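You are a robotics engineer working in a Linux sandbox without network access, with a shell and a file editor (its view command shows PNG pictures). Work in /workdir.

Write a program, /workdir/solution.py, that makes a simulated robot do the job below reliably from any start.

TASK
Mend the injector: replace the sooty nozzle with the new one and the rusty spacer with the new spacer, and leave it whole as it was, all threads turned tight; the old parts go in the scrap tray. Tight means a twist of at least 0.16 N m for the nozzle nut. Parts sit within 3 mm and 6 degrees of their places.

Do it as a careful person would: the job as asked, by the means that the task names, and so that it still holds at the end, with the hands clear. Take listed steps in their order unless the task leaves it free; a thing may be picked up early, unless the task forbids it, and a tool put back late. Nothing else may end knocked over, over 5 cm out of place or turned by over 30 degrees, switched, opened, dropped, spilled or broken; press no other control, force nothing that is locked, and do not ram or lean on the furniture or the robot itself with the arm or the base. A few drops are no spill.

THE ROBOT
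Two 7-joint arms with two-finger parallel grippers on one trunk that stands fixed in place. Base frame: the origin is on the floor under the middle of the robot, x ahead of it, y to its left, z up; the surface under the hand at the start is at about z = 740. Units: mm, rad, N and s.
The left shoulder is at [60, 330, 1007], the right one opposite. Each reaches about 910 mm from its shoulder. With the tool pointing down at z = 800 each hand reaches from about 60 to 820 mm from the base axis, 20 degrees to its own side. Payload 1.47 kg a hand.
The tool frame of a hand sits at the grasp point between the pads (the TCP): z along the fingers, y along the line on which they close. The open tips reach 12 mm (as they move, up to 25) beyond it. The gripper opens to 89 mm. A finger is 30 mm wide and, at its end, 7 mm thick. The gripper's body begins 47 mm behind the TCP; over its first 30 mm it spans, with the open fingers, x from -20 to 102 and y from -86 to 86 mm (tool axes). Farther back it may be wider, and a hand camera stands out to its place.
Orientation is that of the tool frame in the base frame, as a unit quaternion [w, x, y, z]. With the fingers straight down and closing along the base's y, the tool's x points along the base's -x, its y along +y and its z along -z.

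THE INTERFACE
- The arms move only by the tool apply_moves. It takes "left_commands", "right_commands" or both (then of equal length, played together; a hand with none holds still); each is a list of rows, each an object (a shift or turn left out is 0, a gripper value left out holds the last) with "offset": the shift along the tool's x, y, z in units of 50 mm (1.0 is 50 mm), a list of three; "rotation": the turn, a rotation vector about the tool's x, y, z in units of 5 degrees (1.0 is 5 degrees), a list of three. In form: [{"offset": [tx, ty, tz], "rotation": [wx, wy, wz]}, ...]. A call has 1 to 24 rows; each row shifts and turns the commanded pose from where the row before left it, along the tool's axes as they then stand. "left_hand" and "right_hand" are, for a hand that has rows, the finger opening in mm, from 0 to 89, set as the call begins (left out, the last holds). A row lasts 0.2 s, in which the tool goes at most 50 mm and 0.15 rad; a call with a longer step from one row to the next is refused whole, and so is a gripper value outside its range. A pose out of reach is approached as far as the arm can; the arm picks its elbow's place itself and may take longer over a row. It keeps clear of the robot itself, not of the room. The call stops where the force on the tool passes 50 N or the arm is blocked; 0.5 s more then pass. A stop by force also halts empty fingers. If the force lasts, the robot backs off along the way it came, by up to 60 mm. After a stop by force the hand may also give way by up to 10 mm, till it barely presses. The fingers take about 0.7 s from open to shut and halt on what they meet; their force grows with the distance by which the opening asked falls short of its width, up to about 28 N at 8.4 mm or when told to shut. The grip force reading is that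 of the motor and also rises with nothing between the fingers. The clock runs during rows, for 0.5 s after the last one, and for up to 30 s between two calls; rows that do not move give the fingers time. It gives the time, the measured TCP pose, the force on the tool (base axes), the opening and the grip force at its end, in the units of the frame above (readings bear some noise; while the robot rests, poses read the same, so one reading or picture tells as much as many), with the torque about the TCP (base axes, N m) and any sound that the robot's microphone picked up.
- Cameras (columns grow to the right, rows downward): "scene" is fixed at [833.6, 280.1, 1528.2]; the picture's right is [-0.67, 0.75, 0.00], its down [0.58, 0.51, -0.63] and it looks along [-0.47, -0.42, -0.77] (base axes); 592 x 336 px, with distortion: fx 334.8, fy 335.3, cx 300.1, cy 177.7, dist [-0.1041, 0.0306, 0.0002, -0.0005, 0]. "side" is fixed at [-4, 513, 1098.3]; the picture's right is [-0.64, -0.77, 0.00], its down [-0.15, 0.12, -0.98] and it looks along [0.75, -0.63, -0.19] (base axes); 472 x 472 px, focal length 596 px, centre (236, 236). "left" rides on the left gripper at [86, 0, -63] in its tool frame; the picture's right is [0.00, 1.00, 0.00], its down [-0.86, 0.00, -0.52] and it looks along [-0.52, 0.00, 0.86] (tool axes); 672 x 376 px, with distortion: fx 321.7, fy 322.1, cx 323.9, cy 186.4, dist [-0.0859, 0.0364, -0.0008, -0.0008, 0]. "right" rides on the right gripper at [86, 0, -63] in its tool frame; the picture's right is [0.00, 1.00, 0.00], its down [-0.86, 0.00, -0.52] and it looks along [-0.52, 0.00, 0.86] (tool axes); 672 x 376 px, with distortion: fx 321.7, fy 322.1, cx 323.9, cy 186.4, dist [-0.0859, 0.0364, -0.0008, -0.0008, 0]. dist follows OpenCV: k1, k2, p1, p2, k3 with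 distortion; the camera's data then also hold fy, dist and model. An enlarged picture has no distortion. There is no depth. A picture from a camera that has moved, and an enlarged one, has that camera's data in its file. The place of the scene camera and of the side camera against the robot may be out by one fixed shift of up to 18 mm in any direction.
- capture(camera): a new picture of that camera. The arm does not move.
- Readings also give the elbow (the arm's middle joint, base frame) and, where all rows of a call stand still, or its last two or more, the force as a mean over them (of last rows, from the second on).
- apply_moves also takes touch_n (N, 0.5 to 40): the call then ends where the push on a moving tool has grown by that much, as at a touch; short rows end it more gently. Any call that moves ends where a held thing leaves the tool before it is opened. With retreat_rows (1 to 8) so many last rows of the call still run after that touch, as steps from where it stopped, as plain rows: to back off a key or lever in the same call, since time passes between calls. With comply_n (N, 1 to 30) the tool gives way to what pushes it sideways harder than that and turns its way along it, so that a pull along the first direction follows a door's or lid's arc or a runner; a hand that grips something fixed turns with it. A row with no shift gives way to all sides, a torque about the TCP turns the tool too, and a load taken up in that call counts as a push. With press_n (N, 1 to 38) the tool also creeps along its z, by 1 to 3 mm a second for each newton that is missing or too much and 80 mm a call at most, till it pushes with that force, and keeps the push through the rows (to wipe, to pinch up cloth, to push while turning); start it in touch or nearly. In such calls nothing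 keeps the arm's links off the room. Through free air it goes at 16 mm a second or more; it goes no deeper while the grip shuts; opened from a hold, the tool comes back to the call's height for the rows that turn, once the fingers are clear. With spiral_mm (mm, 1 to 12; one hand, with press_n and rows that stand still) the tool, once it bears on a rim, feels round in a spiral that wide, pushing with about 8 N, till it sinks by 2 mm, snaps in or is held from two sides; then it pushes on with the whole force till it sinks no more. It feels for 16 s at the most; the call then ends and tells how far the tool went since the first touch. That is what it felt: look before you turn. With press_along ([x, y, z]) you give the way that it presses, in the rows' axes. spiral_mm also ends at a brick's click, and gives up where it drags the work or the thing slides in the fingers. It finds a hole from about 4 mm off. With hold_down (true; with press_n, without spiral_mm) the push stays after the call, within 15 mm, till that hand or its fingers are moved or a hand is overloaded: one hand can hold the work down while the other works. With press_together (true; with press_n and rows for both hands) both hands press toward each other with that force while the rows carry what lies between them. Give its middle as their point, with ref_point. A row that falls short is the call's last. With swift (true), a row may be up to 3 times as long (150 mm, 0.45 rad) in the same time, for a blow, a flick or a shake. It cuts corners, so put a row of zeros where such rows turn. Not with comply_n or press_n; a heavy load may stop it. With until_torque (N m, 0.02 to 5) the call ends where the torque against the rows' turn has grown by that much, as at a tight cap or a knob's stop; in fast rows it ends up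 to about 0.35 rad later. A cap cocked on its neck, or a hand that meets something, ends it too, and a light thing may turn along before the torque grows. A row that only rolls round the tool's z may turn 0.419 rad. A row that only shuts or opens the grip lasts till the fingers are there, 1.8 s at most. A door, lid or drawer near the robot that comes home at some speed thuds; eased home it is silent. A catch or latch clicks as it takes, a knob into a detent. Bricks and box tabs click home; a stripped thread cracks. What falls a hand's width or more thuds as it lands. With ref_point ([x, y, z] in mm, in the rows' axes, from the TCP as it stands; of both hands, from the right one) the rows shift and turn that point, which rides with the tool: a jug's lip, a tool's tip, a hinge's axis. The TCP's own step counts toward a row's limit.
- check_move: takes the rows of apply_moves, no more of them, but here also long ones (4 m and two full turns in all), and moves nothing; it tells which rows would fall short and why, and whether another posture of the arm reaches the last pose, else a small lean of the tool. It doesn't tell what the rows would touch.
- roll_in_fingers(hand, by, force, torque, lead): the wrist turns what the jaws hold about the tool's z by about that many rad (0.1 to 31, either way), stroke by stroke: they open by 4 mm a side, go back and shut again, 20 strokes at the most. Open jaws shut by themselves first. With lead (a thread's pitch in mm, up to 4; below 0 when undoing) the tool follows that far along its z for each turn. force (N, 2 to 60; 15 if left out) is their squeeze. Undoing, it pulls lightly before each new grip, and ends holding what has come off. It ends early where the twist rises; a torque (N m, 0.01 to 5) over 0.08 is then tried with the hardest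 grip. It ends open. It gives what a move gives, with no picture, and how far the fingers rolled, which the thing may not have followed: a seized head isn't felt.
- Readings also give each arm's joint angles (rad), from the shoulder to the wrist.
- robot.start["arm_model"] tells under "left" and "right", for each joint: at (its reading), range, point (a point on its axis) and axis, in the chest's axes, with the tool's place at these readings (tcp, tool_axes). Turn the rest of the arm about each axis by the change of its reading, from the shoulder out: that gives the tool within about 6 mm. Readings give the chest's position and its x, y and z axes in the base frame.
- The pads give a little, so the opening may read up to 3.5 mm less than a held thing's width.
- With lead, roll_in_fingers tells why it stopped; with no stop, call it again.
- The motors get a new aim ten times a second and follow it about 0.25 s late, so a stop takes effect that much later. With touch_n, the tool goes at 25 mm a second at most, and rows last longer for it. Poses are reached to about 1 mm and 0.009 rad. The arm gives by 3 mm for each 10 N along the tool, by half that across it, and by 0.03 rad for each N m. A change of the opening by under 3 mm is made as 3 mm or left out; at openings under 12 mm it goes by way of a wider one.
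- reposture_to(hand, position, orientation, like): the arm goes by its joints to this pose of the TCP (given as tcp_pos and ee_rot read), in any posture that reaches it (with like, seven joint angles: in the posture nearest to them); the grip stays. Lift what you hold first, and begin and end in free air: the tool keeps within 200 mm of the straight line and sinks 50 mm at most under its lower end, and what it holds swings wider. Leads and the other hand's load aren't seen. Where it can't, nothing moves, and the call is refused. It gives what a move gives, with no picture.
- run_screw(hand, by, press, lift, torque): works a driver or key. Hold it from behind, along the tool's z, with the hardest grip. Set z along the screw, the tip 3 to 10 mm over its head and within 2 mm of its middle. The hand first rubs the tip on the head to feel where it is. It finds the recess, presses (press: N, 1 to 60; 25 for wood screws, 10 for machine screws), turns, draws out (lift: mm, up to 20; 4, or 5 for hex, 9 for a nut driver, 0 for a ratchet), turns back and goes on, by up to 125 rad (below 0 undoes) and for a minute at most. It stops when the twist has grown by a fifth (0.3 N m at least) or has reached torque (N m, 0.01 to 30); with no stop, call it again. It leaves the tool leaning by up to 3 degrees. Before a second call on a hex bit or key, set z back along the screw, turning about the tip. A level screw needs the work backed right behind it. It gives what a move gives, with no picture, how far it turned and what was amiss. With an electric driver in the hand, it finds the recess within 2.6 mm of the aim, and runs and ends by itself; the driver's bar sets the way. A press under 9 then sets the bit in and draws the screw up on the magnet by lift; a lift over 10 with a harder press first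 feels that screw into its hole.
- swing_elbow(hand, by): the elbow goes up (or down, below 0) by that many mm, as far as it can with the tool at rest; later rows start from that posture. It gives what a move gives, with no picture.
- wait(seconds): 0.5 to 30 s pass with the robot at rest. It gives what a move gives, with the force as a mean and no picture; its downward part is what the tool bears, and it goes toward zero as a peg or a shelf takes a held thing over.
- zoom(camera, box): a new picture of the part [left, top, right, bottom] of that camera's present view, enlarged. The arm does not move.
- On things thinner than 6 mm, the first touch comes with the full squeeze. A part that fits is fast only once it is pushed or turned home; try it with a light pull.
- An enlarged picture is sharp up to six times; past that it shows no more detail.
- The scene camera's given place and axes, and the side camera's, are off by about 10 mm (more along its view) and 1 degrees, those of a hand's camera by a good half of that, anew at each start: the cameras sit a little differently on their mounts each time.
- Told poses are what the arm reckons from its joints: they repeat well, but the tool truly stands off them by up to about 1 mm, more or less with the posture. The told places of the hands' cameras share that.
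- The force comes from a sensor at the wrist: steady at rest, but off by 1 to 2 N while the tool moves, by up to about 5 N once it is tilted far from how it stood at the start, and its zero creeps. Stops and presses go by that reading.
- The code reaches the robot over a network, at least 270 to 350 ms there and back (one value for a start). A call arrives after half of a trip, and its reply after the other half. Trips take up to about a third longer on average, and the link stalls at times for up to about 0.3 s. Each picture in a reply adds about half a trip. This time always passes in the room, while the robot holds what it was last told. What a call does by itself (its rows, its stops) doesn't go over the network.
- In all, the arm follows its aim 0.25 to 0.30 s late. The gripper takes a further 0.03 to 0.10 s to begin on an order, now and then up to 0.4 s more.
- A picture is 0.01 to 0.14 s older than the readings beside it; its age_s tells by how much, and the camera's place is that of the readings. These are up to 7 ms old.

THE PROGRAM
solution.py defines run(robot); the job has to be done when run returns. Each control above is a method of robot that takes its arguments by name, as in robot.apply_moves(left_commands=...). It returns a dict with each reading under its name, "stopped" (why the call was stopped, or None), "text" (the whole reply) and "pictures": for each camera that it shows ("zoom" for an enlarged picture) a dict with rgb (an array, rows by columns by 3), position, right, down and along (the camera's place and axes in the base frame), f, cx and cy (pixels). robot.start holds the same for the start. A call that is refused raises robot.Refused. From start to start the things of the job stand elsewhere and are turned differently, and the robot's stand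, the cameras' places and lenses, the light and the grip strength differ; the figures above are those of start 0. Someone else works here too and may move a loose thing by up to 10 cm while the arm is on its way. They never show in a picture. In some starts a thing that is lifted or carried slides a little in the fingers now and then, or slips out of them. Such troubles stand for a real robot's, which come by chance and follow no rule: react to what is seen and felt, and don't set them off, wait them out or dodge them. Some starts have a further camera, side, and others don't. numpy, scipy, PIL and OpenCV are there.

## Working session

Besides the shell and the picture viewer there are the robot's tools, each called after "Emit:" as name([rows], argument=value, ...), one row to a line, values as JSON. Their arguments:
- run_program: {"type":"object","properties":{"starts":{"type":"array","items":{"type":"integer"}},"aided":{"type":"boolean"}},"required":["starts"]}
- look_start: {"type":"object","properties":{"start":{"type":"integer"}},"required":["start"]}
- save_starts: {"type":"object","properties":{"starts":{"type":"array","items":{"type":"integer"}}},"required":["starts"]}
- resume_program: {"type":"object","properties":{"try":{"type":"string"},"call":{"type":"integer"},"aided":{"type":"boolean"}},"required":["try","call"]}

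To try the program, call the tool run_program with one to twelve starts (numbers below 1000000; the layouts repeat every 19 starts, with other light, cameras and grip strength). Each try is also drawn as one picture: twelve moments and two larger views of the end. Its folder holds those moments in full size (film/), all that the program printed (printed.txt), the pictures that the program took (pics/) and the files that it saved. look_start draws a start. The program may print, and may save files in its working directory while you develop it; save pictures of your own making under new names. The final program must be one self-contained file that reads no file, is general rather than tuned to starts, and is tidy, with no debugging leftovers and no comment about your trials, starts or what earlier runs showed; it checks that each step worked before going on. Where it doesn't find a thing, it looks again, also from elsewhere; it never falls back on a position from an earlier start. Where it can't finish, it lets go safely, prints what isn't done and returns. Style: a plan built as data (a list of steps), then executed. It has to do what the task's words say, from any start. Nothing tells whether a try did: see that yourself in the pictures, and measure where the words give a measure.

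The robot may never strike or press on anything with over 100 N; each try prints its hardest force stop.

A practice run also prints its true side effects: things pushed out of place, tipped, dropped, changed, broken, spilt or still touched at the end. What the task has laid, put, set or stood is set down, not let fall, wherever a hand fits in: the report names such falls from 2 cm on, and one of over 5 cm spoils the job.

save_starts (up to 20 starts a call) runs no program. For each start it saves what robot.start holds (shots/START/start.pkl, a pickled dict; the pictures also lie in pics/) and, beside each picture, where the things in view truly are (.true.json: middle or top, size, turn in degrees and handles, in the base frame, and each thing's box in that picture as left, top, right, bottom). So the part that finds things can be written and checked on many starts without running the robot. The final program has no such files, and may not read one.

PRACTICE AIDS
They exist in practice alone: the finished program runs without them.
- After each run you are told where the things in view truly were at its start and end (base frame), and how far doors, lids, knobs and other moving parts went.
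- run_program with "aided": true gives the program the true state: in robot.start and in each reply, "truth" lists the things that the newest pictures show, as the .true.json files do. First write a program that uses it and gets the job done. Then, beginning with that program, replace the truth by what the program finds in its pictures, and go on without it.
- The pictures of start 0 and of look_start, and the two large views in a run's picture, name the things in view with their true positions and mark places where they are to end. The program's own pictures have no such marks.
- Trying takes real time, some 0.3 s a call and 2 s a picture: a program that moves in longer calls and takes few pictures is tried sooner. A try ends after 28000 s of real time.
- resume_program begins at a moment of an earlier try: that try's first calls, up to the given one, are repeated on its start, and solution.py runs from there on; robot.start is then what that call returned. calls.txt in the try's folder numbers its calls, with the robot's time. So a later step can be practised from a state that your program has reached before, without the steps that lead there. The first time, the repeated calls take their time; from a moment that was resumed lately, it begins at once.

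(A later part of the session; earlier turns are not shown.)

```bash
cd /workdir && sed -n 860,1200p dev/core.py
```

```text
    def use(self, arm):
        self.park(self.left if arm is self.right else self.right)
        self.parked.discard(arm)
        return arm

    def arm_for(self, point):
        return self.left if apart(point, self.right.shoulder) > 650 and point[1] > 0 else self.right

    def nut_arm(self):
        """The arm that turns the nut: the left where it reaches well, as it has no wall beside it."""
        return self.use(self.left if apart(self.left.origin, self.left.shoulder) < 640 else self.right)

    def obstacles(self, spared):
        """Columns (x, y, top) for all that stands on the table, but for the spared part."""
        circle = np.array([heading(angle) for angle in np.arange(12) * np.pi / 6])
        columns = [self.chart.tall, self.chart.low, self.fixture]
        if self.tray:
            side = np.linspace(-0.5, 0.5, 26)
            rim = np.vstack([np.c_[side, 0 * side + end][:, ::way] for end in (-0.5, 0.5) for way in (1, -1)])
            for size in (TRAY_SIZE, TRAY_SIZE - 10):
                columns.append(self.tray.middle + rim * size @ self.tray.axes + Z * (TRAY_RIM - TRAY_FLOOR))
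        for part in self.parts.values():
            if part is not spared and part.pose:
                for radius, height in part.shape.corners:
                    lift = radius * np.sin(tilt(part.pose.axis))
                    columns.append(part.pose.foot + height * part.pose.axis + radius * circle + lift * Z)
        return np.vstack(columns)

    # -------------------------------------------------------------------------- finding things

    def find_injector(self):
        arm = self.use(self.right)
        arm.set_fingers(0)
        arm.travel(arm.position)
        for x, y in ((430, -80), (560, -80), (430, 120), (560, -250)):
            view = arm.look_down(np.array([x, y, TABLE + 470]))
            plates = view.patches(view.colours['plate'] | view.colours['brass'], TABLE + 30, 35, 220) if view else []
            for plate in sorted(plates, key=lambda point: abs(point[1] - y)):
                close = arm.look_at(level(plate, TABLE + 122), 75)
                fit = fit_crown(close, level(plate, TABLE), 45)
                shot('injector', close, CROWN, fit)  #dev
                if fit.score > GOOD_FIT and colour_of(close, NUT, fit) == 'brass':
                    self.right.origin = self.left.origin = level(fit.foot, TABLE)
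                    return
        raise Trouble('the injector was not found')

    def calibrate(self, side):
        """Find the camera's mount and the injector's axis from all round, and its level by touch."""
        arm = self.use(getattr(self, side))
        arm.set_fingers(60)
        if arm.wood is None:
            arm.look_down(arm.origin + [30, 0, 400])
        views, seen = [], []
        for twist, height in ((-2.5, OVERHEAD), (-2.5, LOOKOUT), (-0.85, LOOKOUT), (0.85, LOOKOUT), (2.5, LOOKOUT),
                              (2.5, OVERHEAD)):
            if arm.posture(arm.origin + height * Z, twist) is None:
                continue
            arm.travel(arm.origin + height * Z, twist)
            view = arm.look_at(arm.origin + 128 * Z, 56)
            fit = fit_crown(view, arm.origin, 30)
            shot('calib', view, CROWN, fit)  #dev
            if fit.score > GOOD_FIT:
                views.append(view)
                seen.append(view.axes @ (CROWN.middle(fit) - view.eye))
        if len(views) < 4:
            raise Trouble(f'the {side} camera did not see the nut well enough')
        self.solve_mount(arm, views, seen)
        arm.travel(arm.origin + LOOKOUT * Z)
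        arm.set_fingers(22)
        nut_top = NUT_FOOT + NUT.height + FINGERTIP
        if not arm.feel_down(arm.origin[2] + nut_top - 4, 16):
            raise Trouble('the top of the nut was not felt')
        table = arm.position[2] - nut_top
        arm.rise()
        if abs(table - arm.origin[2]) > 15:
            raise Trouble('the fingers met something over the nut')
        arm.origin = level(arm.origin, table)
        self.solve_mount(arm, views, seen)
        self.fixture = arm.origin + FIXTURE @ rot(Z * find_inlet(views, arm.origin)).T
        note('   inlet', np.degrees(find_inlet(views, arm.origin)))  #dev
        for part in self.parts.values():
            if part.colour != 'steel':
                part.pose = Pose(arm.origin + Z * (NUT_FOOT if part is self.nut else part.seat), Z)

    @staticmethod
    def solve_mount(arm, views, seen):
        def errors(unknowns):
            middle = level(unknowns[6:], arm.origin[2] + NUT_FOOT + CROWN.height / 2)
            rows = [unknowns[:3] / 5, unknowns[3:6] / 0.008]
            for view, was in zip(views, seen):
                view.remount(unknowns[:6])
                now = view.axes @ (middle - view.eye)
                rows += [(was[:2] - now[:2] * was[2] / now[2]) / 0.2, was[2:] - now[2:]]
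            return np.concatenate(rows)

        solution = least_squares(errors, np.r_[arm.mount, arm.origin[:2]], loss='soft_l1')
        note('   mount', solution.x[:3], np.degrees(solution.x[3:6]), solution.x[6:], arm.origin[2], 'rms %.2f' % np.sqrt(np.mean(solution.fun[6:] ** 2)))  #dev
        if np.median(np.abs(solution.fun)) > 2:
            raise Trouble(f'the views of the {arm.side} camera do not agree')
        arm.mount, arm.origin = solution.x[:6], level(solution.x[6:], arm.origin[2])

    def recognise(self, arm, colour, point, reach):
        """Look closely near this point of the bench. Gives the parts of that colour there, with their fits."""
        floor = level(point, arm.origin[2] + TRAY_FLOOR * self.in_tray(point))
        view = arm.look_at(floor + 18 * Z, reach + 38)
        fits = {part: fit_resting(view, part.shape, floor, reach, part.pose.axis if part.pose else Z)
                for part in self.parts.values() if part.colour == colour}
        [shot(part.name, view, part.shape, fit) for part, fit in fits.items()]  #dev
        found, taken = {}, np.zeros(view.size[::-1], bool)
        # The nozzle comes first, as its lower half could pass for a spacer.
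        for part, fit in sorted(fits.items(), key=lambda item: -item[0].shape.height):
            inside = view.silhouette(part.shape, fit)
            unmoved = part.pose and apart(part.shape.middle(fit), part.middle) < 5
            enough = FAIR_FIT if unmoved or stands_out(view, part.shape, fit) else SURE_FIT
            if part.shape is SPACER:    # its plain outline also fits the corners of other things
                enough = max(enough, GOOD_FIT if unmoved else 0.54)
            if fit.score > enough and (inside & taken).sum() <= min(inside.sum(), taken.sum()) / 2:
                taken |= inside
                if unmoved or colour_of(view, part.shape, fit) == colour:
                    found[part] = fit
        return found

    def identify(self, arm, part, point, reach):
        """Look for the part near this point of the bench. If it is there, note its pose."""
        fit = self.recognise(arm, part.colour, point, reach).get(part)
        if fit:
            part.seen_at(fit)
            self.chart.forget(part.shape.middle(fit), part.shape.height / 2 + 12)
        return bool(fit)

    def sightings(self, arm, view, colour):
        """Look closely at each patch of that colour in a wide picture. Gives (part, fit) for all that fit."""
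        mask = view.colours[colour].astype(np.uint8)
        if colour == 'brass':
            mask = cv2.morphologyEx(mask | view.colours['paper'], cv2.MORPH_OPEN, disc(13))
        hidden = view.silhouette(COLUMN, Pose(arm.origin, Z))
        found = []
        for point in view.patches(mask, arm.origin[2] + 15, 7, 80):
            if 45 < apart(point, arm.origin) < 460 and not view.sample(hidden, point):
                found += self.recognise(arm, colour, point, 22).items()
        return found

    def survey(self, *names):
        """Look the table over from above: chart it, and find the tray and the named parts."""
        arm = self.use(self.right)
        if not arm.load:
            arm.rise()
            arm.set_fingers(0)
        wanted = [self.parts[name] for name in names]
        views, found, tray = [], {}, None
        for x, y in ((45, -150), (45, 150), (130, 0), (-30, 0), (20, 300), (110, -260)):
            view = arm.look_down(arm.origin + [x, y, 400])
            if view is None:
                continue
            views.append(view)
            tray = tray or fit_tray(view, arm.origin[2])[0]
            self.tray = tray or self.tray
            for colour in {part.colour for part in wanted if part not in found or found[part].score < SURE_FIT}:
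                for part, fit in self.sightings(arm, view, colour):
                    others = [other.middle for other in self.parts.values() if other.pose and other not in wanted]
                    if part in wanted and all(apart(part.shape.middle(fit), p) > 20 for p in others + part.mistaken):
                        found[part] = best([fit, found.get(part, fit)])
            sure = all(part in found and found[part].score > SURE_FIT for part in wanted)
            if len(views) > 1 and tray and sure:
                break
        for part, fit in found.items():
            part.seen_at(fit)
        self.chart = Chart(views, arm.origin)
        self.chart.forget(arm.origin, 80)
        if self.tray:
            self.chart.low = self.chart.low[~self.in_tray(self.chart.low, -20)]
        for part in self.parts.values():
            if part.pose:
                self.chart.forget(part.middle, part.shape.height / 2 + 12)
        missing = [part.name for part in wanted if part not in found] + ['scrap tray'] * (not self.tray)
        if missing:
            raise Trouble(f'the {missing[0]} was not found')

    def in_tray(self, points, margin=5):
        if not self.tray:
            return False
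        return (np.abs((points - self.tray.middle) @ self.tray.axes.T) < TRAY_SIZE / 2 - margin).all(-1)

    def on_injector(self, part):
        return apart(part.middle, self.right.origin) < 14

    def see_on_injector(self, arm, part):
        """Look for the part on the injector, in its place or caught higher up, and note its pose."""
        forms = {CROWN: NUT_FOOT, LOOSE_CROWN: part.seat} if part is self.nut else {part.shape: part.seat}
        for twist in (0, 1.8, -1.8):
            arm.travel(arm.origin + LOOKOUT * Z, twist)
            view = arm.look_at(arm.origin + (part.seat + part.shape.height / 2 + 8) * Z, part.shape.height / 2 + 26)
            fit = fit_stacked(view, forms, arm.origin)
            if fit.score < SURE_FIT:
                caught = fit_caught(view, part, arm.origin)
                note('   stacked', fit.score, 'caught', caught)  #dev
                fit = caught if caught.score > max(fit.score + 0.08, GOOD_FIT) else fit
            shot('on injector: ' + part.name, view, part.shape, fit)  #dev
            possible = fit.foot[2] - arm.origin[2] > min(forms.values()) - 2.5
            clear = fit.score > (FAIR_FIT if part.shape is NOZZLE else GOOD_FIT)
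            if clear and possible and colour_of(view, part.shape, fit) == part.colour:
                part.seen_at(fit)
                return True
        return False

    def seated(self, arm, part):
        error = part.pose.foot - arm.origin - part.seat * Z
        note('   seat error of', part.name, error, 'tilt %.1f' % np.degrees(tilt(part.pose.axis)))  #dev
        return np.hypot(*error[:2]) < 2.2 and error[2] < 2.2 and tilt(part.pose.axis) < 0.07

    def look_over(self, part):
        """Hover where the part was last and look for it there. Gives the arm that saw it, or None."""
        point = part.middle
        arm = self.use(self.arm_for(point))
        arm.rise()
        arm.set_fingers(60)
        if apart(point, arm.origin) < 40 and self.see_on_injector(arm, part):
            return arm
        over = level(point, arm.origin[2] + TRAVEL)
        away = np.clip(arm.twist_facing(over, over - arm.origin), -2.4, 2.4) * (apart(over, arm.origin) < 130)
        for twist, lean in ((away, 0), (0, 0.3), (0, 0.6)):
            if arm.posture(over, twist, lean) is not None:
                arm.travel(over, twist, lean)
                return arm if self.identify(arm, part, point, 35) else None
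        return None

    def locate(self, part):
        """Find the part, where it was last or anywhere else. Gives the arm that hovers over it."""
        arm = self.look_over(part)
        for _ in range(3):
            if arm:
                break
            try:
                self.survey(part.name)
            except Trouble:
                self.look_round_injector(part)
            arm = self.look_over(part)
            part.mistaken.append(part.middle)
        part.mistaken = []
        if not arm:
            raise Trouble(f'the {part.name} was not found')
        return arm

    def look_round_injector(self, part):
        """Look on the injector and at its foot, which hides a part from above."""
        arm = self.use(self.right)
        arm.set_fingers(60)
        if self.see_on_injector(arm, part):
            return
        for twist in (0, 1.25, 2.5, -1.25, -2.5):
            point = arm.origin + 45 * heading(arm.bearing(arm.origin) - twist)
            arm.travel(point + TRAVEL * Z, twist)
            if self.identify(arm, part, point, 42):
                return
        raise Trouble(f'the {part.name} was not found')

    def look_at_tray(self, arm):
        """Hover over the tray and find it anew."""
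        point = self.tray.middle
        for twist in (0, 0, 1.2, -1.2):
            arm.travel(level(point, arm.origin[2] + TRAVEL) + 20 * heading(arm.bearing(point) - twist), twist)
            tray, middle = fit_tray(arm.look_wide(), arm.origin[2])
            if tray:
                self.tray = tray
                return
            point = point if middle is None else middle
        self.survey()
        raise Trouble('the scrap tray was not where it had been')

    def look_in_hand(self, arm):
        """Measure how the load really lies in the fingers."""
        part, (across, closing, along) = arm.load, arm.rotation.T
        view = arm.look_at(part.middle, part.shape.height / 2 + 24)
        guesses = [Pose(part.handle - turn @ part.pose.axis * part.shape.hold - sunk * Z, turn @ part.pose.axis)
                   for turn in rot(np.outer(np.arange(-6, 7) * 0.1, closing)) for sunk in (0, 6, 12, 18, 24)]
        rough = [part.pose] + slide(view, part.shape, guesses, 6, unit(part.handle - view.eye))[:4]
        fit = best(refine(view, part.shape, pose, [across, closing, along], [closing], FAR_REACHES) for pose in rough)
        shot('in hand', view, part.shape, fit)  #dev
        note('   in hand: moved', (fit.foot - part.pose.foot) @ arm.rotation, 'axis', fit.axis @ arm.rotation, 'score %.2f' % fit.score)  #dev
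        if fit.score > FAIR_FIT:
            # A shiny part mirrors the dark fingers at its sides, so it looks slimmer, and farther, than it is.
            part.pose = Pose(fit.foot - 0.018 * (part.shape.middle(fit) - view.eye), fit.axis)
            arm.take(part)
        return fit.score > FAIR_FIT

    # -------------------------------------------------------------------------- handling

    @staticmethod
    def grip_point(arm, part, grip):
        """The TCP's place for a grip as deep as the surface under the part allows, and that depth."""
        across, _, along = arm.attitude(part.handle, grip.twist, grip.lean).T
        centre = (part.middle if grip.endwise else part.handle) + grip.offset * across
        floor = part.shape.lowest(part.pose) + 2 + 13.5 * abs(np.sin(grip.lean))
        depth = min((centre[2] - floor) / np.cos(grip.lean), 9.5)
        return centre + (max(depth, 0) - FINGERTIP) * along, depth

    def grips(self, arm, part):
        """All the ways to grip a part that stands or lies on the bench."""
        axis = part.pose.axis
        if np.sin(tilt(axis)) < 0.15:
            twists = [(twist, False) for twist in np.linspace(-2.6, 2.6, 27)]
        else:
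            ways = [(axis, False)] + [(np.cross(axis, Z), True)] * bool(abs(axis[2]) < 0.15)
            twists = [(arm.twist_facing(part.handle, sign * way), endwise) for way, endwise in ways for sign in (1, -1)]
        return [Grip(twist, lean, offset, endwise) for twist, endwise in twists
                for lean in (0, 0.25, -0.25, 0.5, -0.5, 0.75) for offset in (0, 8, -8)]

    def choose_grip(self, arm, part, grips):
        """The best of these grips that is in reach, or None, and its room. One that has failed counts for less."""
        columns, options = self.obstacles(part), []
        failed = [grip for place, grip in part.tried if apart(place, part.middle) < 8]
        for grip in grips:
            point, depth = self.grip_point(arm, part, grip)
            pose = point, grip.twist, grip.lean, part.span(grip) + FINGER_GAP
            room = min(arm.room(columns, *pose), 30)
            room -= 12 * sum(abs(old.twist - grip.twist) + abs(old.lean - grip.lean) < 0.45 for old in failed)
            bother = 0.5 * abs(grip.twist) + 0.5 * abs(grip.offset) + 8 * grip.endwise
            bother += (6 + 12 * abs(grip.lean)) * (grip.lean != 0) + 2 * max(2 - depth, 0)
            options.append((min(room, 20) / 2 + min(room, 4) - bother, grip, room, pose))
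        for _, grip, room, pose in sorted(options, key=lambda option: -option[0]):
            if arm.room(self.chart.tall, *pose) > -6 and arm.reaches(*pose[:3]):
                note('   grip', part.name, pose[0], np.array(grip, float), 'room %.0f' % room)  #dev
                return grip, room
        return None, -np.inf

    def pick_up(self, arm, part, grip):
        """Grip a part that has just been seen, after a last look from close by."""
        part.tried.append((part.middle, grip))
        point, depth = self.grip_point(arm, part, grip)
        arm.travel(level(point, arm.origin[2] + TRAVEL), grip.twist, grip.lean)
        slant = 0 if grip.endwise else abs(part.pose.axis @ arm.rotation[:, 1])
        opening = part.span(grip) + FINGER_GAP + slant * part.shape.height
        arm.set_fingers(opening)
        if not self.on_injector(part):
            if arm.go_level(point[2] + part.shape.height * abs(part.pose.axis[2]) + 30, 5, touch_n=5):
                raise Trouble(f'the hand met something over the {part.name}')
            before = part.pose
            found = self.identify(arm, part, part.shape.middle(before), 12)
            turned = abs(part.pose.axis @ before.axis) < 0.98
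            if not found or turned or apart(part.middle, part.shape.middle(before)) > 8:
                raise Trouble(f'the {part.name} is no longer as it was seen')
```

```bash
cd /workdir && sed -n 1200,1500p dev/core.py
```

```text
                raise Trouble(f'the {part.name} is no longer as it was seen')
            point, depth = self.grip_point(arm, part, grip)
            arm.glide(level(point - arm.aim[0], 0))
        if arm.go_level(point[2] + 8, 5, touch_n=4) or arm.go_level(point[2], 2, touch_n=3):
            if arm.position[2] > point[2] + max(depth - 3, 4):
                raise Trouble(f'the fingers met something on the way to the {part.name}')
            arm.go_level(arm.position[2] + 1.5, 2)
        arm.set_fingers(0)
        if abs(arm.opening - part.span(grip) + 1) > 3:
            arm.set_fingers(opening)
            raise Trouble(f'the fingers did not close on the {part.name}')
        if not grip.endwise:
            part.square(arm.position, arm.rotation[:, 1])
        part.tried = []
        arm.take(part)

    def set_down(self, arm, spot, twist, lean):
        """Put the load on the surface at spot, by touch, and let go."""
        part, pose = arm.load, arm.hanging(spot, twist, lean)
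        fingers = spot[2] + FINGERTIP * np.cos(lean) + 13.5 * abs(np.sin(lean))
        point = level(2 * spot - part.shape.middle(pose), max(2 * spot[2] - part.shape.lowest(pose), fingers))
        arm.carry(self.obstacles(part), point, twist, lean)
        touched = arm.feel_down(point[2], 10) or arm.feel_down(fingers - 4, 100)
        note('   set down', part.name, 'expected', point, 'got', arm.position, touched)  #dev
        if not touched or arm.position[2] > point[2] + 19:
            self.chart.low = np.vstack([self.chart.low, level(spot, part.shape.lowest(part.pose))])
            raise Trouble(f'the {part.name} did not come to rest where it should')
        arm.let_go()
        arm.rise()

    def plan_spot(self, arm, lean):
        """A bare spot nearby and far from the edges, and a twist, with room to let go and for the next grip."""
        part, columns, options = arm.load, self.obstacles(arm.load), []
        for spot, inland in self.chart.bare_spots(44):
            gap, taker = apart(columns, spot).min(), self.right if part.worn else self.arm_for(spot)
            if gap > 44 and 340 < apart(spot, taker.shoulder) < 645:
                way = apart(spot, arm.position) + apart(spot, arm.origin)
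                cost = way / 60 - min(gap, 80) / 10 - min(inland, 190) / 12
                options += [(cost + 0.5 * abs(twist), spot, twist, taker) for twist in np.linspace(-2.4, 2.4, 7)]
        options.sort(key=lambda option: option[0])
        for least_room, mind_elbow in ((18, True), (3, True), (3, False)):
            for _, spot, twist, taker in options:
                axis = arm.hanging(spot, twist, lean).axis
                facing = axis if np.hypot(*axis[:2]) > 0.5 else arm.attitude(spot, twist)[:, 0]
                regrip = taker, taker.twist_facing(spot, facing), LEAN_RANGE[0] * (tilt(axis) > 0.6 and not part.worn)
                roomy = all(hand.fits(columns, spot, *attitude, max(arm.opening, part.width) + FINGER_GAP, least_room)
                            for hand, *attitude in ((arm, twist, lean), regrip))
                if roomy and (not mind_elbow or arm.keeps_elbow_in(arm.route(columns, spot, twist, lean))):
                    note('   spot', spot, twist, lean)  #dev
                    return spot, twist
        raise Trouble('there is no free spot on the table')

    def stand_load(self, arm):
        """Set the load down on a bare spot, turned as far toward upright as the hand can lean."""
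        self.look_in_hand(arm)
        part = arm.load
        if part.shape is SPACER and arm.load_pose.axis @ [1, 0, -3] < 0:
            part.pose = SPACER.flipped(part.pose)
            arm.take(part)
        across, closing, along = arm.load_pose.axis
        lean = np.arctan2(across, -along) if abs(closing) < 0.7 else 0
        lean = np.clip(lean if lean > -2 else np.pi, *LEAN_RANGE) * (abs(lean) > 0.05)
        self.set_down(arm, *self.plan_spot(arm, lean), lean)

    def lay_in_tray(self, arm):
        """Set the load down in the emptier half of the tray."""
        columns, options = self.obstacles(arm.load), []
        for along in (-32, 32):
            spot = self.tray.middle + along * self.tray.axes[0]
            for way in (1, -1):
                twist = arm.twist_facing(spot, way * self.tray.axes[0])
                room = arm.room(columns, spot + 28 * Z, twist, arm.lean, arm.opening + FINGER_GAP)
                if arm.reaches(spot + 28 * Z, twist, arm.lean):
                    options.append((min(room, apart(columns, spot).min() - 20, 15) - abs(twist), spot, twist))
        if not options:
            raise Trouble('the scrap tray is out of reach')
        self.set_down(arm, *max(options, key=lambda option: option[0])[1:], arm.lean)

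    def pick_up_anyhow(self, arm, part):
        """Grip the part in the best way that there is. One that has to be taken by its ends is only moved."""
        axis = part.pose.axis
        if self.on_injector(part) and tilt(axis) < 0.5:
            twist = wrap(2 * arm.twist_facing(part.handle, np.cross(axis, Z))) / 2
            grip = Grip(twist * (tilt(axis) > 0.07), 0, 0, False)
        else:
            grip, _ = self.choose_grip(arm, part, self.grips(arm, part))
        if not grip:
            raise Trouble(f'the {part.name} is out of reach')
        self.pick_up(arm, part, grip)
        if grip.endwise:
            self.move_aside(arm)

    def move_aside(self, arm):
        self.set_down(arm, *self.plan_spot(arm, arm.lean), arm.lean)

    def turn_up(self, arm, part):
        """Turn a fallen part up by a quarter, with its top toward the camera, or first lay it where there is room."""
        twists = [arm.twist_facing(part.handle, way * part.pose.axis) for way in (1, -1)[:1 + (part.shape is SPACER)]]
        grip, room = self.choose_grip(arm, part, [Grip(twist, LEAN_RANGE[0], 0, False) for twist in twists])
        if room > 5 and not self.in_tray(part.handle):
            self.pick_up(arm, part, grip)
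            self.stand_load(arm)
        else:
            self.pick_up_anyhow(arm, part)
            if arm.load:
                self.move_aside(arm)

    def fetch(self, part):
        """Get the part upright into an upright hand. Gives that arm, or None if the part is in place."""
        for _ in range(8):
            arm = self.locate(part)
            if self.on_injector(part) and self.seated(arm, part):
                return None
            if tilt(part.pose.axis) > 0.6:
                self.turn_up(arm, part)
                continue
            self.pick_up_anyhow(arm, part)
            if not arm.lean:
                return arm
            self.stand_load(arm)
        raise Trouble(f'the {part.name} would not stand upright')

    def holder(self, part):
        return next((arm for arm in (self.right, self.left) if arm.load is part), None)

    def lower_onto_injector(self, arm, part):
        """Line the load up with the injector's axis and slide it down to its seat."""
        arm.carry(self.obstacles(part), arm.origin, 0, 0)
        for _ in range(2):
            if not self.look_in_hand(arm) or tilt(part.pose.axis) > 0.14:
                self.stand_load(arm)
                raise Trouble(f'the {part.name} lay askew in the fingers')
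            position, rotation = arm.aim
            axis = rotation @ arm.load_pose.axis
            turn = np.cross(axis, Z) * (tilt(axis) > 0.025)
            shift = arm.origin + (part.guide + 7) * Z - position - rot(turn) @ rotation @ arm.load_pose.foot
            note('   align', shift, np.degrees(turn))  #dev
            arm.glide(shift, turn, int(np.linalg.norm(shift) / 4) + 2, touch_n=5)
        seat = arm.position[2] + arm.origin[2] + part.seat - part.pose.foot[2]
        arm.feel_down(seat, 45)
        note('   lowered to', arm.position, 'over seat %.1f' % (arm.position[2] - seat))  #dev
        if arm.position[2] > seat + 2.5:
            arm.glide(0 * Z, rows=4, press_n=8, spiral_mm=3)
            note('   spiral to', arm.position, 'over seat %.1f' % (arm.position[2] - seat))  #dev
        if arm.position[2] > seat + 4:
            raise Trouble(f'the {part.name} would not go down to its seat')
        arm.let_go()

    def roll_nut(self, arm, direction, **options):
        """Take the nut and turn it till the roll tells of a stop; that reason is given."""
        point = level(arm.origin, self.nut.handle[2] + FINGERTIP - 10)
        arm.travel(arm.origin + TRAVEL * Z)
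        arm.set_fingers(self.nut.width + FINGER_GAP)
        if arm.go_level(point[2], 5, touch_n=4):
            raise Trouble('the fingers met something on the way to the nut')
        for _ in range(5):
            stopped = arm.call('roll_in_fingers', hand=arm.side, by=31 * direction, lead=PITCH * direction,
                               force=40, **options)
            arm.aim = arm.position, arm.rotation
            if stopped:
                return stopped
        raise Trouble('the nut turns without end')

    def unscrew_nut(self, arm):
        stopped = self.roll_nut(arm, -1)
        if 'come off' not in stopped:
            raise Trouble(f'the nut did not come off: {stopped}')
        self.nut.pose = Pose(arm.origin + (self.nut.seat + 4) * Z, Z)
        arm.take(self.nut)
        if arm.go_level(arm.position[2] + 20, 3, touch_n=10):
            arm.let_go()
            raise Trouble('the nut still holds on its thread')

    # -------------------------------------------------------------------------- the steps

    def take_nut_off(self):
        nut = self.nut
        if not self.holder(nut):
            arm = self.nut_arm()
            arm.set_fingers(60)
            if not self.see_on_injector(arm, nut):
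                self.locate(nut)
                if self.on_injector(nut):
                    raise Trouble('the nut is hard to see')
                return
            if nut.pose.foot[2] > arm.origin[2] + nut.seat + 4:
                self.pick_up_anyhow(arm, nut)
            else:
                self.unscrew_nut(arm)
        self.stand_load(self.holder(nut))
        if self.locate(nut) and self.on_injector(nut):
            raise Trouble('the nut is still on the injector')

    def scrap(self, name):
        part = self.parts[name]
        for _ in range(5):
            if self.left.load:
                self.stand_load(self.left)
            self.look_at_tray(self.use(self.right))
            if not self.holder(part):
                arm = self.locate(part)
                if self.in_tray(part.middle):
                    return
                self.pick_up_anyhow(arm, part)
            if self.right.load:
                self.lay_in_tray(self.right)
        raise Trouble(f'the {name} does not stay in the scrap tray')

    def fit(self, name):
        part = self.parts[name]
        arm = self.holder(part)
        if arm and (arm.lean or tilt(part.pose.axis) > 0.14):
            self.stand_load(arm)
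        arm = self.holder(part) or self.fetch(part)
        if arm:
            self.lower_onto_injector(arm, part)
            arm.rise()
            arm.set_fingers(60)
            if not self.see_on_injector(arm, part) or not self.seated(arm, part):
                raise Trouble(f'the {name} is not in its place')

    def tighten_nut(self):
        arm, nut = self.nut_arm(), self.nut
        stopped = self.roll_nut(arm, 1, torque=TORQUE)
        arm.set_fingers(60)
        if 'torque' not in stopped:
            raise Trouble(f'the nut did not come tight: {stopped}')
        if not self.see_on_injector(arm, nut):
            raise Trouble('the nut was not seen on the injector')
        note('   nut height', nut.pose.foot - arm.origin)  #dev
        if nut.pose.foot[2] - arm.origin[2] > nut.seat - THREAD_DEPTH / 2:
            self.roll_nut(arm, -1)
            arm.set_fingers(60)
            raise Trouble('the nut came tight too high up')

    def stand_clear(self):
        for arm in (self.right, self.left):
            if arm.load:
                self.stand_load(arm)
        self.park(self.right)
        self.park(self.left)

    def recover(self):
        """After trouble: let things come to rest and take the working hand up, out of their way."""
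        for arm in (self.right, self.left):
            if arm not in self.parked:
                arm.call('wait', seconds=2)
                arm.rise()


# What each step brings about, the method of Job that does it, and that method's arguments.
PLAN = [
    ('the injector found', Job.find_injector, ()),
    ('the left camera calibrated', Job.calibrate, ('left',)),
    ('the right camera calibrated', Job.calibrate, ('right',)),
    ('the tray and the new parts found', Job.survey, ('new spacer', 'new nozzle')),
    ('the nut taken off', Job.take_nut_off, ()),
    ('the sooty nozzle scrapped', Job.scrap, ('sooty nozzle',)),
    ('the rusty spacer scrapped', Job.scrap, ('rusty spacer',)),
    ('the new spacer fitted', Job.fit, ('new spacer',)),
    ('the new nozzle fitted', Job.fit, ('new nozzle',)),
    ('the nut put on', Job.fit, ('nut',)),
    ('the nut tightened', Job.tighten_nut, ()),
    ('the sooty nozzle still in the tray', Job.scrap, ('sooty nozzle',)),
    ('the rusty spacer still in the tray', Job.scrap, ('rusty spacer',)),
]


def attempt(job, method, arguments, tries=TRIES):
    """Run one step till it works. False if it never does."""
    for number in range(tries):
        try:
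            if number:
                job.recover()
            method(job, *arguments)
            return True
        except Trouble as trouble:
            print(f'{method.__name__}: {trouble}')
    return False


def run(robot):
    robot = Logged(robot)  #dev
    job = Job(robot)
    for index, (aim, method, arguments) in enumerate(PLAN):
        note('STEP', aim)  #dev
        if not attempt(job, method, arguments):
            print('Not done:', '; '.join(step[0] for step in PLAN[index:]))
            break
    else:
        print('The injector is mended and the old parts are in the scrap tray.')
    attempt(job, Job.stand_clear, (), 3)
    robot.finish()  #dev
```

```bash
cd /workdir && cat dev/x_drop.py && cat dev/offline.py && cat dev/build.py && ls runs | tail -40 && head -c 2500 runs/020_start1/dev.txt; grep -n "roll" runs/020_start5/dev.txt | head -20
```

```text
# dev only: let go of two loads somewhere on their way, to practise the recovery
_rng=np.random.default_rng()
_which=set(_rng.choice([0,1,2,3,4,4,5,5],3,replace=False).tolist()); _count={}
_order={('nut',0):0,('sooty nozzle',0):1,('rusty spacer',0):2,('new spacer',0):3,('new nozzle',0):4,('nut',1):5}
_follow=Arm.follow; _done=set()
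def _f(self,poses,**o):
    if self.load and o.get('touch_n')==10 and len(poses)>6 and apart(poses[0][0],poses[-1][0])>30:
        back=self.load.name=='nut' and apart(poses[-1][0],self.origin)<20
        k=_order[self.load.name,int(back)]
        if k in _which and k not in _done:
            _done.add(k); u=_rng.uniform(0.05,0.95); n=max(1,int(u*len(poses)))
            _follow(self,poses[:n],**o)
            part=self.load
            print('TEST DROP',part.name,'at',(part.pose.foot-self.origin).round()); note('TEST DROP',part.name,(part.pose.foot-self.origin).round())
            self.load=None
            _follow(self,poses[n:n+4],**{self.side+'_hand':part.width+8})
            raise Trouble(f'the {part.name} slipped out of the fingers (test)')
    return _follow(self,poses,**o)
Arm.follow=_f
import sys,pickle,numpy as np,types
sys.path.insert(0,'/workdir/dev')
src=open('/workdir/dev/core.py').read()
src='\n'.join(l for l in src.split('\n') if not l.rstrip().endswith('#dev'))
C=types.ModuleType('C'); exec(src,C.__dict__)
np.set_printoptions(precision=2,suppress=True,linewidth=200)
class R: pass
def arms(s=0):
    r=R(); r.start=pickle.load(open(f'/workdir/shots/{s}/start.pkl','rb'))
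    return C.Arm(r,'right'),C.Arm(r,'left')
import glob,json,cv2
def metas(run):
    """meta entries of a run, each with a loader of its View"""
    d=f'/workdir/runs/{run}'
    zooms=[int(l.split()[0]) for l in open(d+'/calls.txt') if l.split()[-1]=='zoom']
    files=sorted(glob.glob(d+'/pics/*_zoom.png'),key=lambda f:int(f.split('/')[-1].split('_')[0]))
    assert len(zooms)==len(files),(len(zooms),len(files))
    fm=dict(zip(zooms,files)); out=pickle.load(open(d+'/meta.pkl','rb'))
    for m in out: m['file']=fm[m['n']]; m['run']=run
    return out
def view_of(m):
    j=json.load(open(m['file'][:-3]+'json'))
    j=j.get('camera',j) if isinstance(j.get('camera',j),dict) else j
    pic={k:np.array(v) if isinstance(v,list) else v for k,v in j.items()}
    pic['rgb']=np.ascontiguousarray(cv2.imread(m['file'])[:,:,::-1])
    v=C.View(pic,np.zeros(6),m['wood']); v.eye,v.axes=m['eye'],m['axes']; return v
def overlay(view,shape,fit,out=700,margin=10):
    P=shape.middle(fit); u,v=view.project(P); w=(max(shape.height/2,shape.radius)+margin)*view.scale(P); k=out/2/w
    M=np.array([[k,0,out/2-u*k],[0,k,out/2-v*k]])
    im=cv2.warpAffine((255*(view.picture['rgb']/255.)**0.7).astype(np.uint8),M,(out,out),flags=cv2.INTER_CUBIC)
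    for a,b in view.outline(shape,fit)[1]*k+M[:,2]: cv2.circle(im,(int(np.clip(a,-999,1999)*8),int(np.clip(b,-999,1999)*8)),10,(0,255,0),-1,cv2.LINE_AA,3)
    return im
import sys,re
src=open('/workdir/dev/core.py').read()
mode=sys.argv[1] if len(sys.argv)>1 else 'dev'
if mode=='final':
    out='\n'.join(l for l in src.split('\n') if not l.rstrip().endswith('#dev'))
else:
    out=src.replace('from devtools import note, shot, Logged  #dev',open('/workdir/dev/devtools.py').read())
    for f in sys.argv[2:]: out+='\n'+open(f).read()
open('/workdir/solution.py','w').write(out)
compile(out,'solution.py','exec'); print(mode,len(out.split('\n')),'lines')
014_start0
014_start1
014_start2
014_start3
014_start5
014_start6
015_start0
015_start1
015_start7
015_start9
016_start0
016_start10
016_start11
016_start12
016_start7
016_start8
017_start13
017_start14
017_start15
017_start16
017_start17
017_start18
018_start1
018_start13
018_start2
018_start3
018_start4
018_start5
019_start1
019_start2
019_start4
019_start5
019_start6
019_start9
020_start1
020_start4
020_start5
020_start6
020_start7
020_start8
[0 0s] STEP the injector found
[1 2s]          l repos {} [314.0, 304.5, 1146.3] F [-0.1, -0.1, 0.1] o 88.8 elb 343.9 []
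[2 4s]          l repos {} [298.5, 396.2, 1135.4] F [-0.1, 0.3, 0.2] o 88.8 elb 298.9 ['the left upper arm leant on something, up to 32 N', 'stopped (left hand): the arm was blocked (upper arm on something outside); the commanded pose is now the measured one']
[3 7s]          l wait {'seconds': 2} [298.6, 395.9, 1135.5] F [-0.1, 0.0, 0.0] o 88.8 elb 298.9 []
[4 10s]          l wait {'seconds': 2} [298.6, 395.9, 1135.5] F [0.0, -0.1, 0.0] o 88.8 elb 298.9 []
[5 12s]          l repos {} [292.5, 411.4, 1134.3] F [-0.2, -0.2, 0.3] o 88.8 elb 299.0 ['the left upper arm leant on something, up to 24 N', 'stopped (left hand): the arm was blocked (upper arm on something outside); the commanded pose is now the measured one']
[6 15s]          l wait {'seconds': 2} [292.6, 411.3, 1134.3] F [-0.2, 0.0, 0.2] o 88.8 elb 299.0 []
[7 18s]          l wait {'seconds': 2} [292.6, 411.3, 1134.3] F [0.0, 0.0, 0.3] o 88.8 elb 299.0 []
[8 20s]          l repos {} [286.5, 421.4, 1134.0] F [-0.2, 0.3, 0.1] o 88.8 elb 296.0 ['the left upper arm leant on something, up to 23 N', 'stopped (left hand): the arm was blocked (upper arm on something outside); the commanded pose is now the measured one']
[9 23s]          l wait {'seconds': 2} [286.4, 421.4, 1134.0] F [-0.1, -0.1, 0.2] o 88.8 elb 296.0 []
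[10 26s]          l wait {'seconds': 2} [286.5, 421.4, 1134.0] F [-0.2, 0.0, 0.2] o 88.8 elb 296.0 []
[11 28s]          l repos {} [281.4, 429.5, 1133.4] F [-0.1, -0.1, 0.3] o 88.8 elb 294.0 ['the left upper arm leant on something, up to 27 N', 'stopped (left hand): the arm was blocked (upper arm on something outside); the commanded pose is now the measured one']
[12 31s]          l wait {'seconds': 2} [281.4, 429.4, 1133.4] F [0.0, -0.2, 0.5] o 88.8 elb 293.7 []
[13 34s]          l wait {'seconds': 2} [281.4, 429.4, 1133.4] F [-0.1, -0.1, 0.3] o 88.8 elb 293.7 []
[14 36s]          l repos {} [279.1, 434.5, 1132.0] F [-0.3, 0.0, 0.1] o 88.8 elb 296.8 ['the left upper arm leant on something, up to 24 N', 'stopped (left hand): the arm was blocked (upper arm on something outside); the commanded pose is now the measured one']
[15 38s]          l wait {'seconds': 2} [279.2, 434.6, 1132.0] F [-0.2, -0.1, 0.1] o 88.8 elb 296.8 []
[16 41s]          l wait {'seconds': 2} [279.2, 434.6, 1132.0] F [-0.3, 0.1, 0.0] o 88.8 elb 296.8 []
[17 43s]          l repos {} [276.5, 437.8, 1132.3131:[118 270s]          l roll_ {'by': -31, 'lead': -1.5, 'force': 40} [375.1, -29.7, 868.4] F [-0.4, 0.2, -0.2] o 52.4 elb 258.8 ['fingers rolled: -15.376', 'strokes: 7']
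132:[119 334s]          l roll_ {'by': -31, 'lead': -1.5, 'force': 40} [375.7, -29.7, 872.1] F [0.2, 0.3, -0.3] o 51.5 elb 263.1 ['fingers rolled: -12.392', 'strokes: 5']
133:[120 396s]          l roll_ {'by': -31, 'lead': -1.5, 'force': 40} [373.6, -28.2, 875.2] F [-0.2, 0.1, 0.0] o 51.5 elb 235.8 ['fingers rolled: -9.442', 'strokes: 6']
134:[121 466s]          l roll_ {'by': -31, 'lead': -1.5, 'force': 40} [375.1, -29.9, 879.4] F [0.0, 0.2, -0.2] o 51.2 elb 261.1 ['fingers rolled: -12.235', 'strokes: 6']
135:[122 539s]          l roll_ {'by': -31, 'lead': -1.5, 'force': 40} [375.6, -29.4, 882.6] F [-0.3, 0.0, 0.0] o 52.4 elb 272.0 ['fingers rolled: -5.376', 'strokes: 7']
150:[136 574s]          l roll_ {'by': -31, 'lead': -1.5, 'force': 40} [375.1, -29.6, 874.6] F [-0.3, -0.1, -2.0] o 33.9 elb 264.0 ['fingers rolled: -2.618', 'strokes: 2', 'stopped: it has come off its thread and is still held']
718:[575 1526s]          l roll_ {'by': 31, 'lead': 1.5, 'force': 40, 'torque': 0.25} [374.7, -30.0, 865.1] F [-0.3, -0.1, -0.1] o 52.4 elb 278.0 ['fingers rolled: 18.5', 'strokes: 7']
719:[576 1564s]          l roll_ {'by': 31, 'lead': 1.5, 'force': 40, 'torque': 0.25} [375.3, -29.9, 864.5] F [-0.4, -0.1, -0.2] o 52.4 elb 286.1 ['fingers rolled: 6.161', 'strokes: 4', 'stopped: the twist at the wrist rose to the torque asked for']
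```

```bash
cd /workdir && cat dev/devtools.py; cat dev/t_kin.py | head -80
```

```text
import os, pickle, time, traceback
np.set_printoptions(precision=2,suppress=True,linewidth=200)
class DEV: lines=[]; n=0; shots=0; t=0; robot=None; truth={}; meta=[]; echo=0; h='right'
def note(*a,level=1):
    s=' '.join(str(x) for x in a); DEV.lines.append('[%d %.0fs] %s'%(DEV.n,DEV.t,s))
    with open('dev.txt','a') as f: f.write(DEV.lines[-1]+'\n')
    if level<=DEV.echo: print(DEV.lines[-1])
def shot(tag,view,shape=None,fit=None):
    DEV.shots+=1
    if shape is None: im=view
    else:
        P=shape.middle(fit); out=360; u,v=view.project(P); w=(shape.height/2+26)*view.scale(P); k=out/2/w
        M=np.array([[k,0,out/2-u*k],[0,k,out/2-v*k]])
        im=cv2.warpAffine((255*(view.picture['rgb']/255.)**0.7).astype(np.uint8),M,(out,out),flags=cv2.INTER_LINEAR)
        for a,b in view.outline(shape,fit)[1]*k+M[:,2]: cv2.circle(im,(int(np.clip(a,-999,999)*8),int(np.clip(b,-999,999)*8)),6,(0,255,0),-1,cv2.LINE_AA,3)
        cv2.putText(im,'%d %s'%(DEV.n,tag),(3,14),0,0.42,(255,255,0),1); cv2.putText(im,'%.2f'%fit.score,(3,34),0,0.6,(0,255,255),2)
        tr=[t for n,t in DEV.truth.items() if n in tag or ('nut' in tag and n=='nozzle nut')]
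        note('    fit',tag,'%.2f'%fit.score,P,fit.axis,('TRUE %s %s'%(tr[0]['centre'],tr[0]['tilt'])) if tr else '',level=2)
        DEV.meta.append(dict(n=DEV.n,tag=tag,eye=view.eye,axes=view.axes,wood=view.wood,fit=tuple(fit)))
    cv2.imwrite('shot_%03d.jpg'%DEV.shots,np.ascontiguousarray(im[:,:,::-1]))
class Logged:
    def __init__(s,robot): s.robot=robot; s.start=robot.start; s.Refused=robot.Refused; DEV.robot=s
    def __getattr__(s,name):
        def f(**kw):
            r=getattr(s.robot,name)(**kw); DEV.n+=1; DEV.t=r.get('time',DEV.t)
            for t in r.get('truth',[]):
                if 'centre' in t: DEV.truth[t['name']]=t
            if name!='zoom':
                h=kw.get('hand') or ('left' if 'left_commands' in kw else 'right' if 'right_commands' in kw else DEV.h); DEV.h=h
                extra=[l[:260] for l in r['text'].split('\n') if not l.startswith(('left_','right_','time','chest','right joints','left joints','stops so far','hardest press'))]
                k={a:b for a,b in kw.items() if not a.endswith('commands') and a not in('like','orientation','hand','position')}
                note('        ',h[0],name[:5],k,r[h+'_tcp_pos'],'F',r[h+'_contact_force'],'o',r[h+'_opening'],'elb',r[h+'_elbow'][1],extra,level=3)
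                if any('leant' in e or 'blocked' in e or 'crack' in e for e in extra): print('!!!',DEV.lines[-1])
            return r
        return f
    def finish(s): pickle.dump(DEV.meta,open('meta.pkl','wb'))
# kinematic dry run of the recovery planning: lying parts at random places
from offline import *
from scipy.spatial.transform import Rotation
import collections,time
class Fake:
    class Refused(Exception): pass
    def __init__(s): s.start=pickle.load(open('/workdir/shots/4/start.pkl','rb')); s.span=24; s.reset()
    def reset(s): s.elb=0; s.err=0; s.j6=9; s.lim=9
    def bind(s,job): s.A={'right':job.right,'left':job.left}; s.j={k:a.joints.copy() for k,a in s.A.items()}; s.o={'right':60,'left':60}
    def log(s,h):
        a=s.A[h]; pts=a.links(s.j[h])[0]; lo,hi=a.model['range'].T
        if h=='right': s.elb=min(s.elb,pts[3][1])
        s.j6=min(s.j6,s.j[h][5]); s.lim=min(s.lim,(s.j[h]-lo).min(),(hi-s.j[h]).min())
    def reply(s):
        r={'stopped':None}
        for h,a in s.A.items():
            _,_,p,R=a.links(s.j[h]); r[h+'_tcp_pos']=p; r[h+'_ee_rot']=np.roll(Rotation.from_matrix(R).as_quat(),1); r[h+'_opening']=s.o[h]; r[h+'_joint angles']=s.j[h]
        return r
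    def reposture_to(s,hand,position,like,orientation):
        for j in np.linspace(s.j[hand],np.array(like),6)[1:]: s.j[hand]=j; s.log(hand)
        return s.reply()
    def apply_moves(s,**k):
        h='right' if 'right_commands' in k else 'left'; a=s.A[h]
        if h+'_hand' in k: s.o[h]=max(k[h+'_hand'],s.span)
        _,_,p,R=a.links(s.j[h]); j=s.j[h]
        for row in k[h+'_commands']:
            p=p+R@np.array(row['offset'])*50; R=R@C.rot(np.radians(5)*np.array(row['rotation']))
            for _ in range(2):
                pts,ax,tcp,re=a.links(j); e=np.r_[p-tcp,300*Rotation.from_matrix(R@re.T).as_rotvec()]
                J=np.vstack([np.cross(ax,tcp-pts).T,300*ax.T]); j=j+J.T@np.linalg.solve(J@J.T+np.eye(6),e)
            s.j[h]=j; s.log(h)
        return s.reply()
def feel(self,z,slack): self.go_level(z,5); return True
C.Arm.feel_down=feel; C.Job.identify=lambda *a:True; C.Job.look_in_hand=lambda *a:True
_pu=C.Job.pick_up
def pu(self,arm,part,grip): arm.robot.span=part.span(grip); LOG.append('g(%.1f %.2f %d %d)'%grip); _pu(self,arm,part,grip)
C.Job.pick_up=pu
_sd=C.Job.set_down
def sd(self,arm,spot,t,l): LOG.append('%s s(%d %d %.1f %.2f)'%(arm.side[0],*(spot-arm.origin)[:2],t,l)); _sd(self,arm,spot,t,l)
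C.Job.set_down=sd
def make(o):
    f=Fake(); job=C.Job(f); f.bind(job); job.right.origin=job.left.origin=o
    job.fixture=o+C.FIXTURE@C.rot(C.Z*np.pi).T
    job.tray=C.Tray(o+[30,-220,4],np.array([C.X,C.Y]))
    ch=object.__new__(C.Chart); steps=np.mgrid[-280:420:4,-520:640:4,0:1]; ch.cells=o+steps[...,0].transpose(1,2,0); ch.origin=o
    x,y=(ch.cells-o)[...,0],(ch.cells-o)[...,1]; top=(x>-165)&(x<400)&(y>-420)
    tall=(x>230)&(x<380)&(abs(y-20)<190)
    bare=top&~tall&~((abs(x)<45)&(abs(y)<65))&~job.in_tray(ch.cells,-5)&(y<340)
    hs=np.minimum(20+8*np.cumsum(tall,0),270)
    ch.tall=np.vstack([(ch.cells+hs[...,None]*C.Z)[::2,::2][tall[::2,::2]],ch.cells[::2,0]*[1,0,1]+[0,o[1]-460,290]]); ch.low=np.zeros((0,3))
    ch.elbow_room,ch.inland=(cv2.distanceTransform(np.uint8(m),cv2.DIST_L2,5)*4 for m in (bare,top)); job.chart=ch
    return f,job
rng=np.random.default_rng(int(sys.argv[1])); stat=collections.Counter()
for n in range(int(sys.argv[2])):
    o=np.array([rng.choice([375,375,425,475,575]),-30,740.]); f,job=make(o)
    part=job.parts[rng.choice(['nut','new nozzle','new spacer'])]; LOG=[]
    while True:
        p=o+[rng.uniform(-140,200),rng.uniform(-330,300),0] if rng.random()<0.7 else o+rng.uniform(55,100)*C.heading(rng.uniform(0,7))
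        ax=C.heading(rng.uniform(0,7)); part.pose=C.Pose(p+C.Z*part.shape.radius-ax*part.shape.height/2,ax)
        pts=np.array([part.pose.foot+ax*h for h in np.linspace(0,part.shape.height,5)])
        if C.apart(pts[:,None],job.obstacles(part)).min()>part.shape.radius: break
    res='ok'; t=time.time()
    try:
        for k in range(6):
            if C.tilt(part.pose.axis)<0.6 or (part.shape is C.SPACER and C.tilt(part.pose.axis)>2.6): break
            arm=job.use(job.arm_for(part.middle))
            if k==0: arm.travel(arm.origin+C.TRAVEL*C.Z); f.reset()
            job.turn_up(arm,part)
        else: res='loop'
    except C.Trouble as e: res=str(e)
    bad=f.elb<-355 or f.j6<0.2 or f.lim<0 or res!='ok'
    stat[res,bad]+=1; stat['n%d'%k]+=1
    if bad or len(sys.argv)>3: print(o[0],part.name,(p-o)[:2].round(),ax[:2].round(1),res,'elb %.0f j6 %.2f lim %.2f'%(f.elb,f.j6,f.lim),' '.join(LOG),'%.1fs'%(time.time()-t))
print(stat)
```

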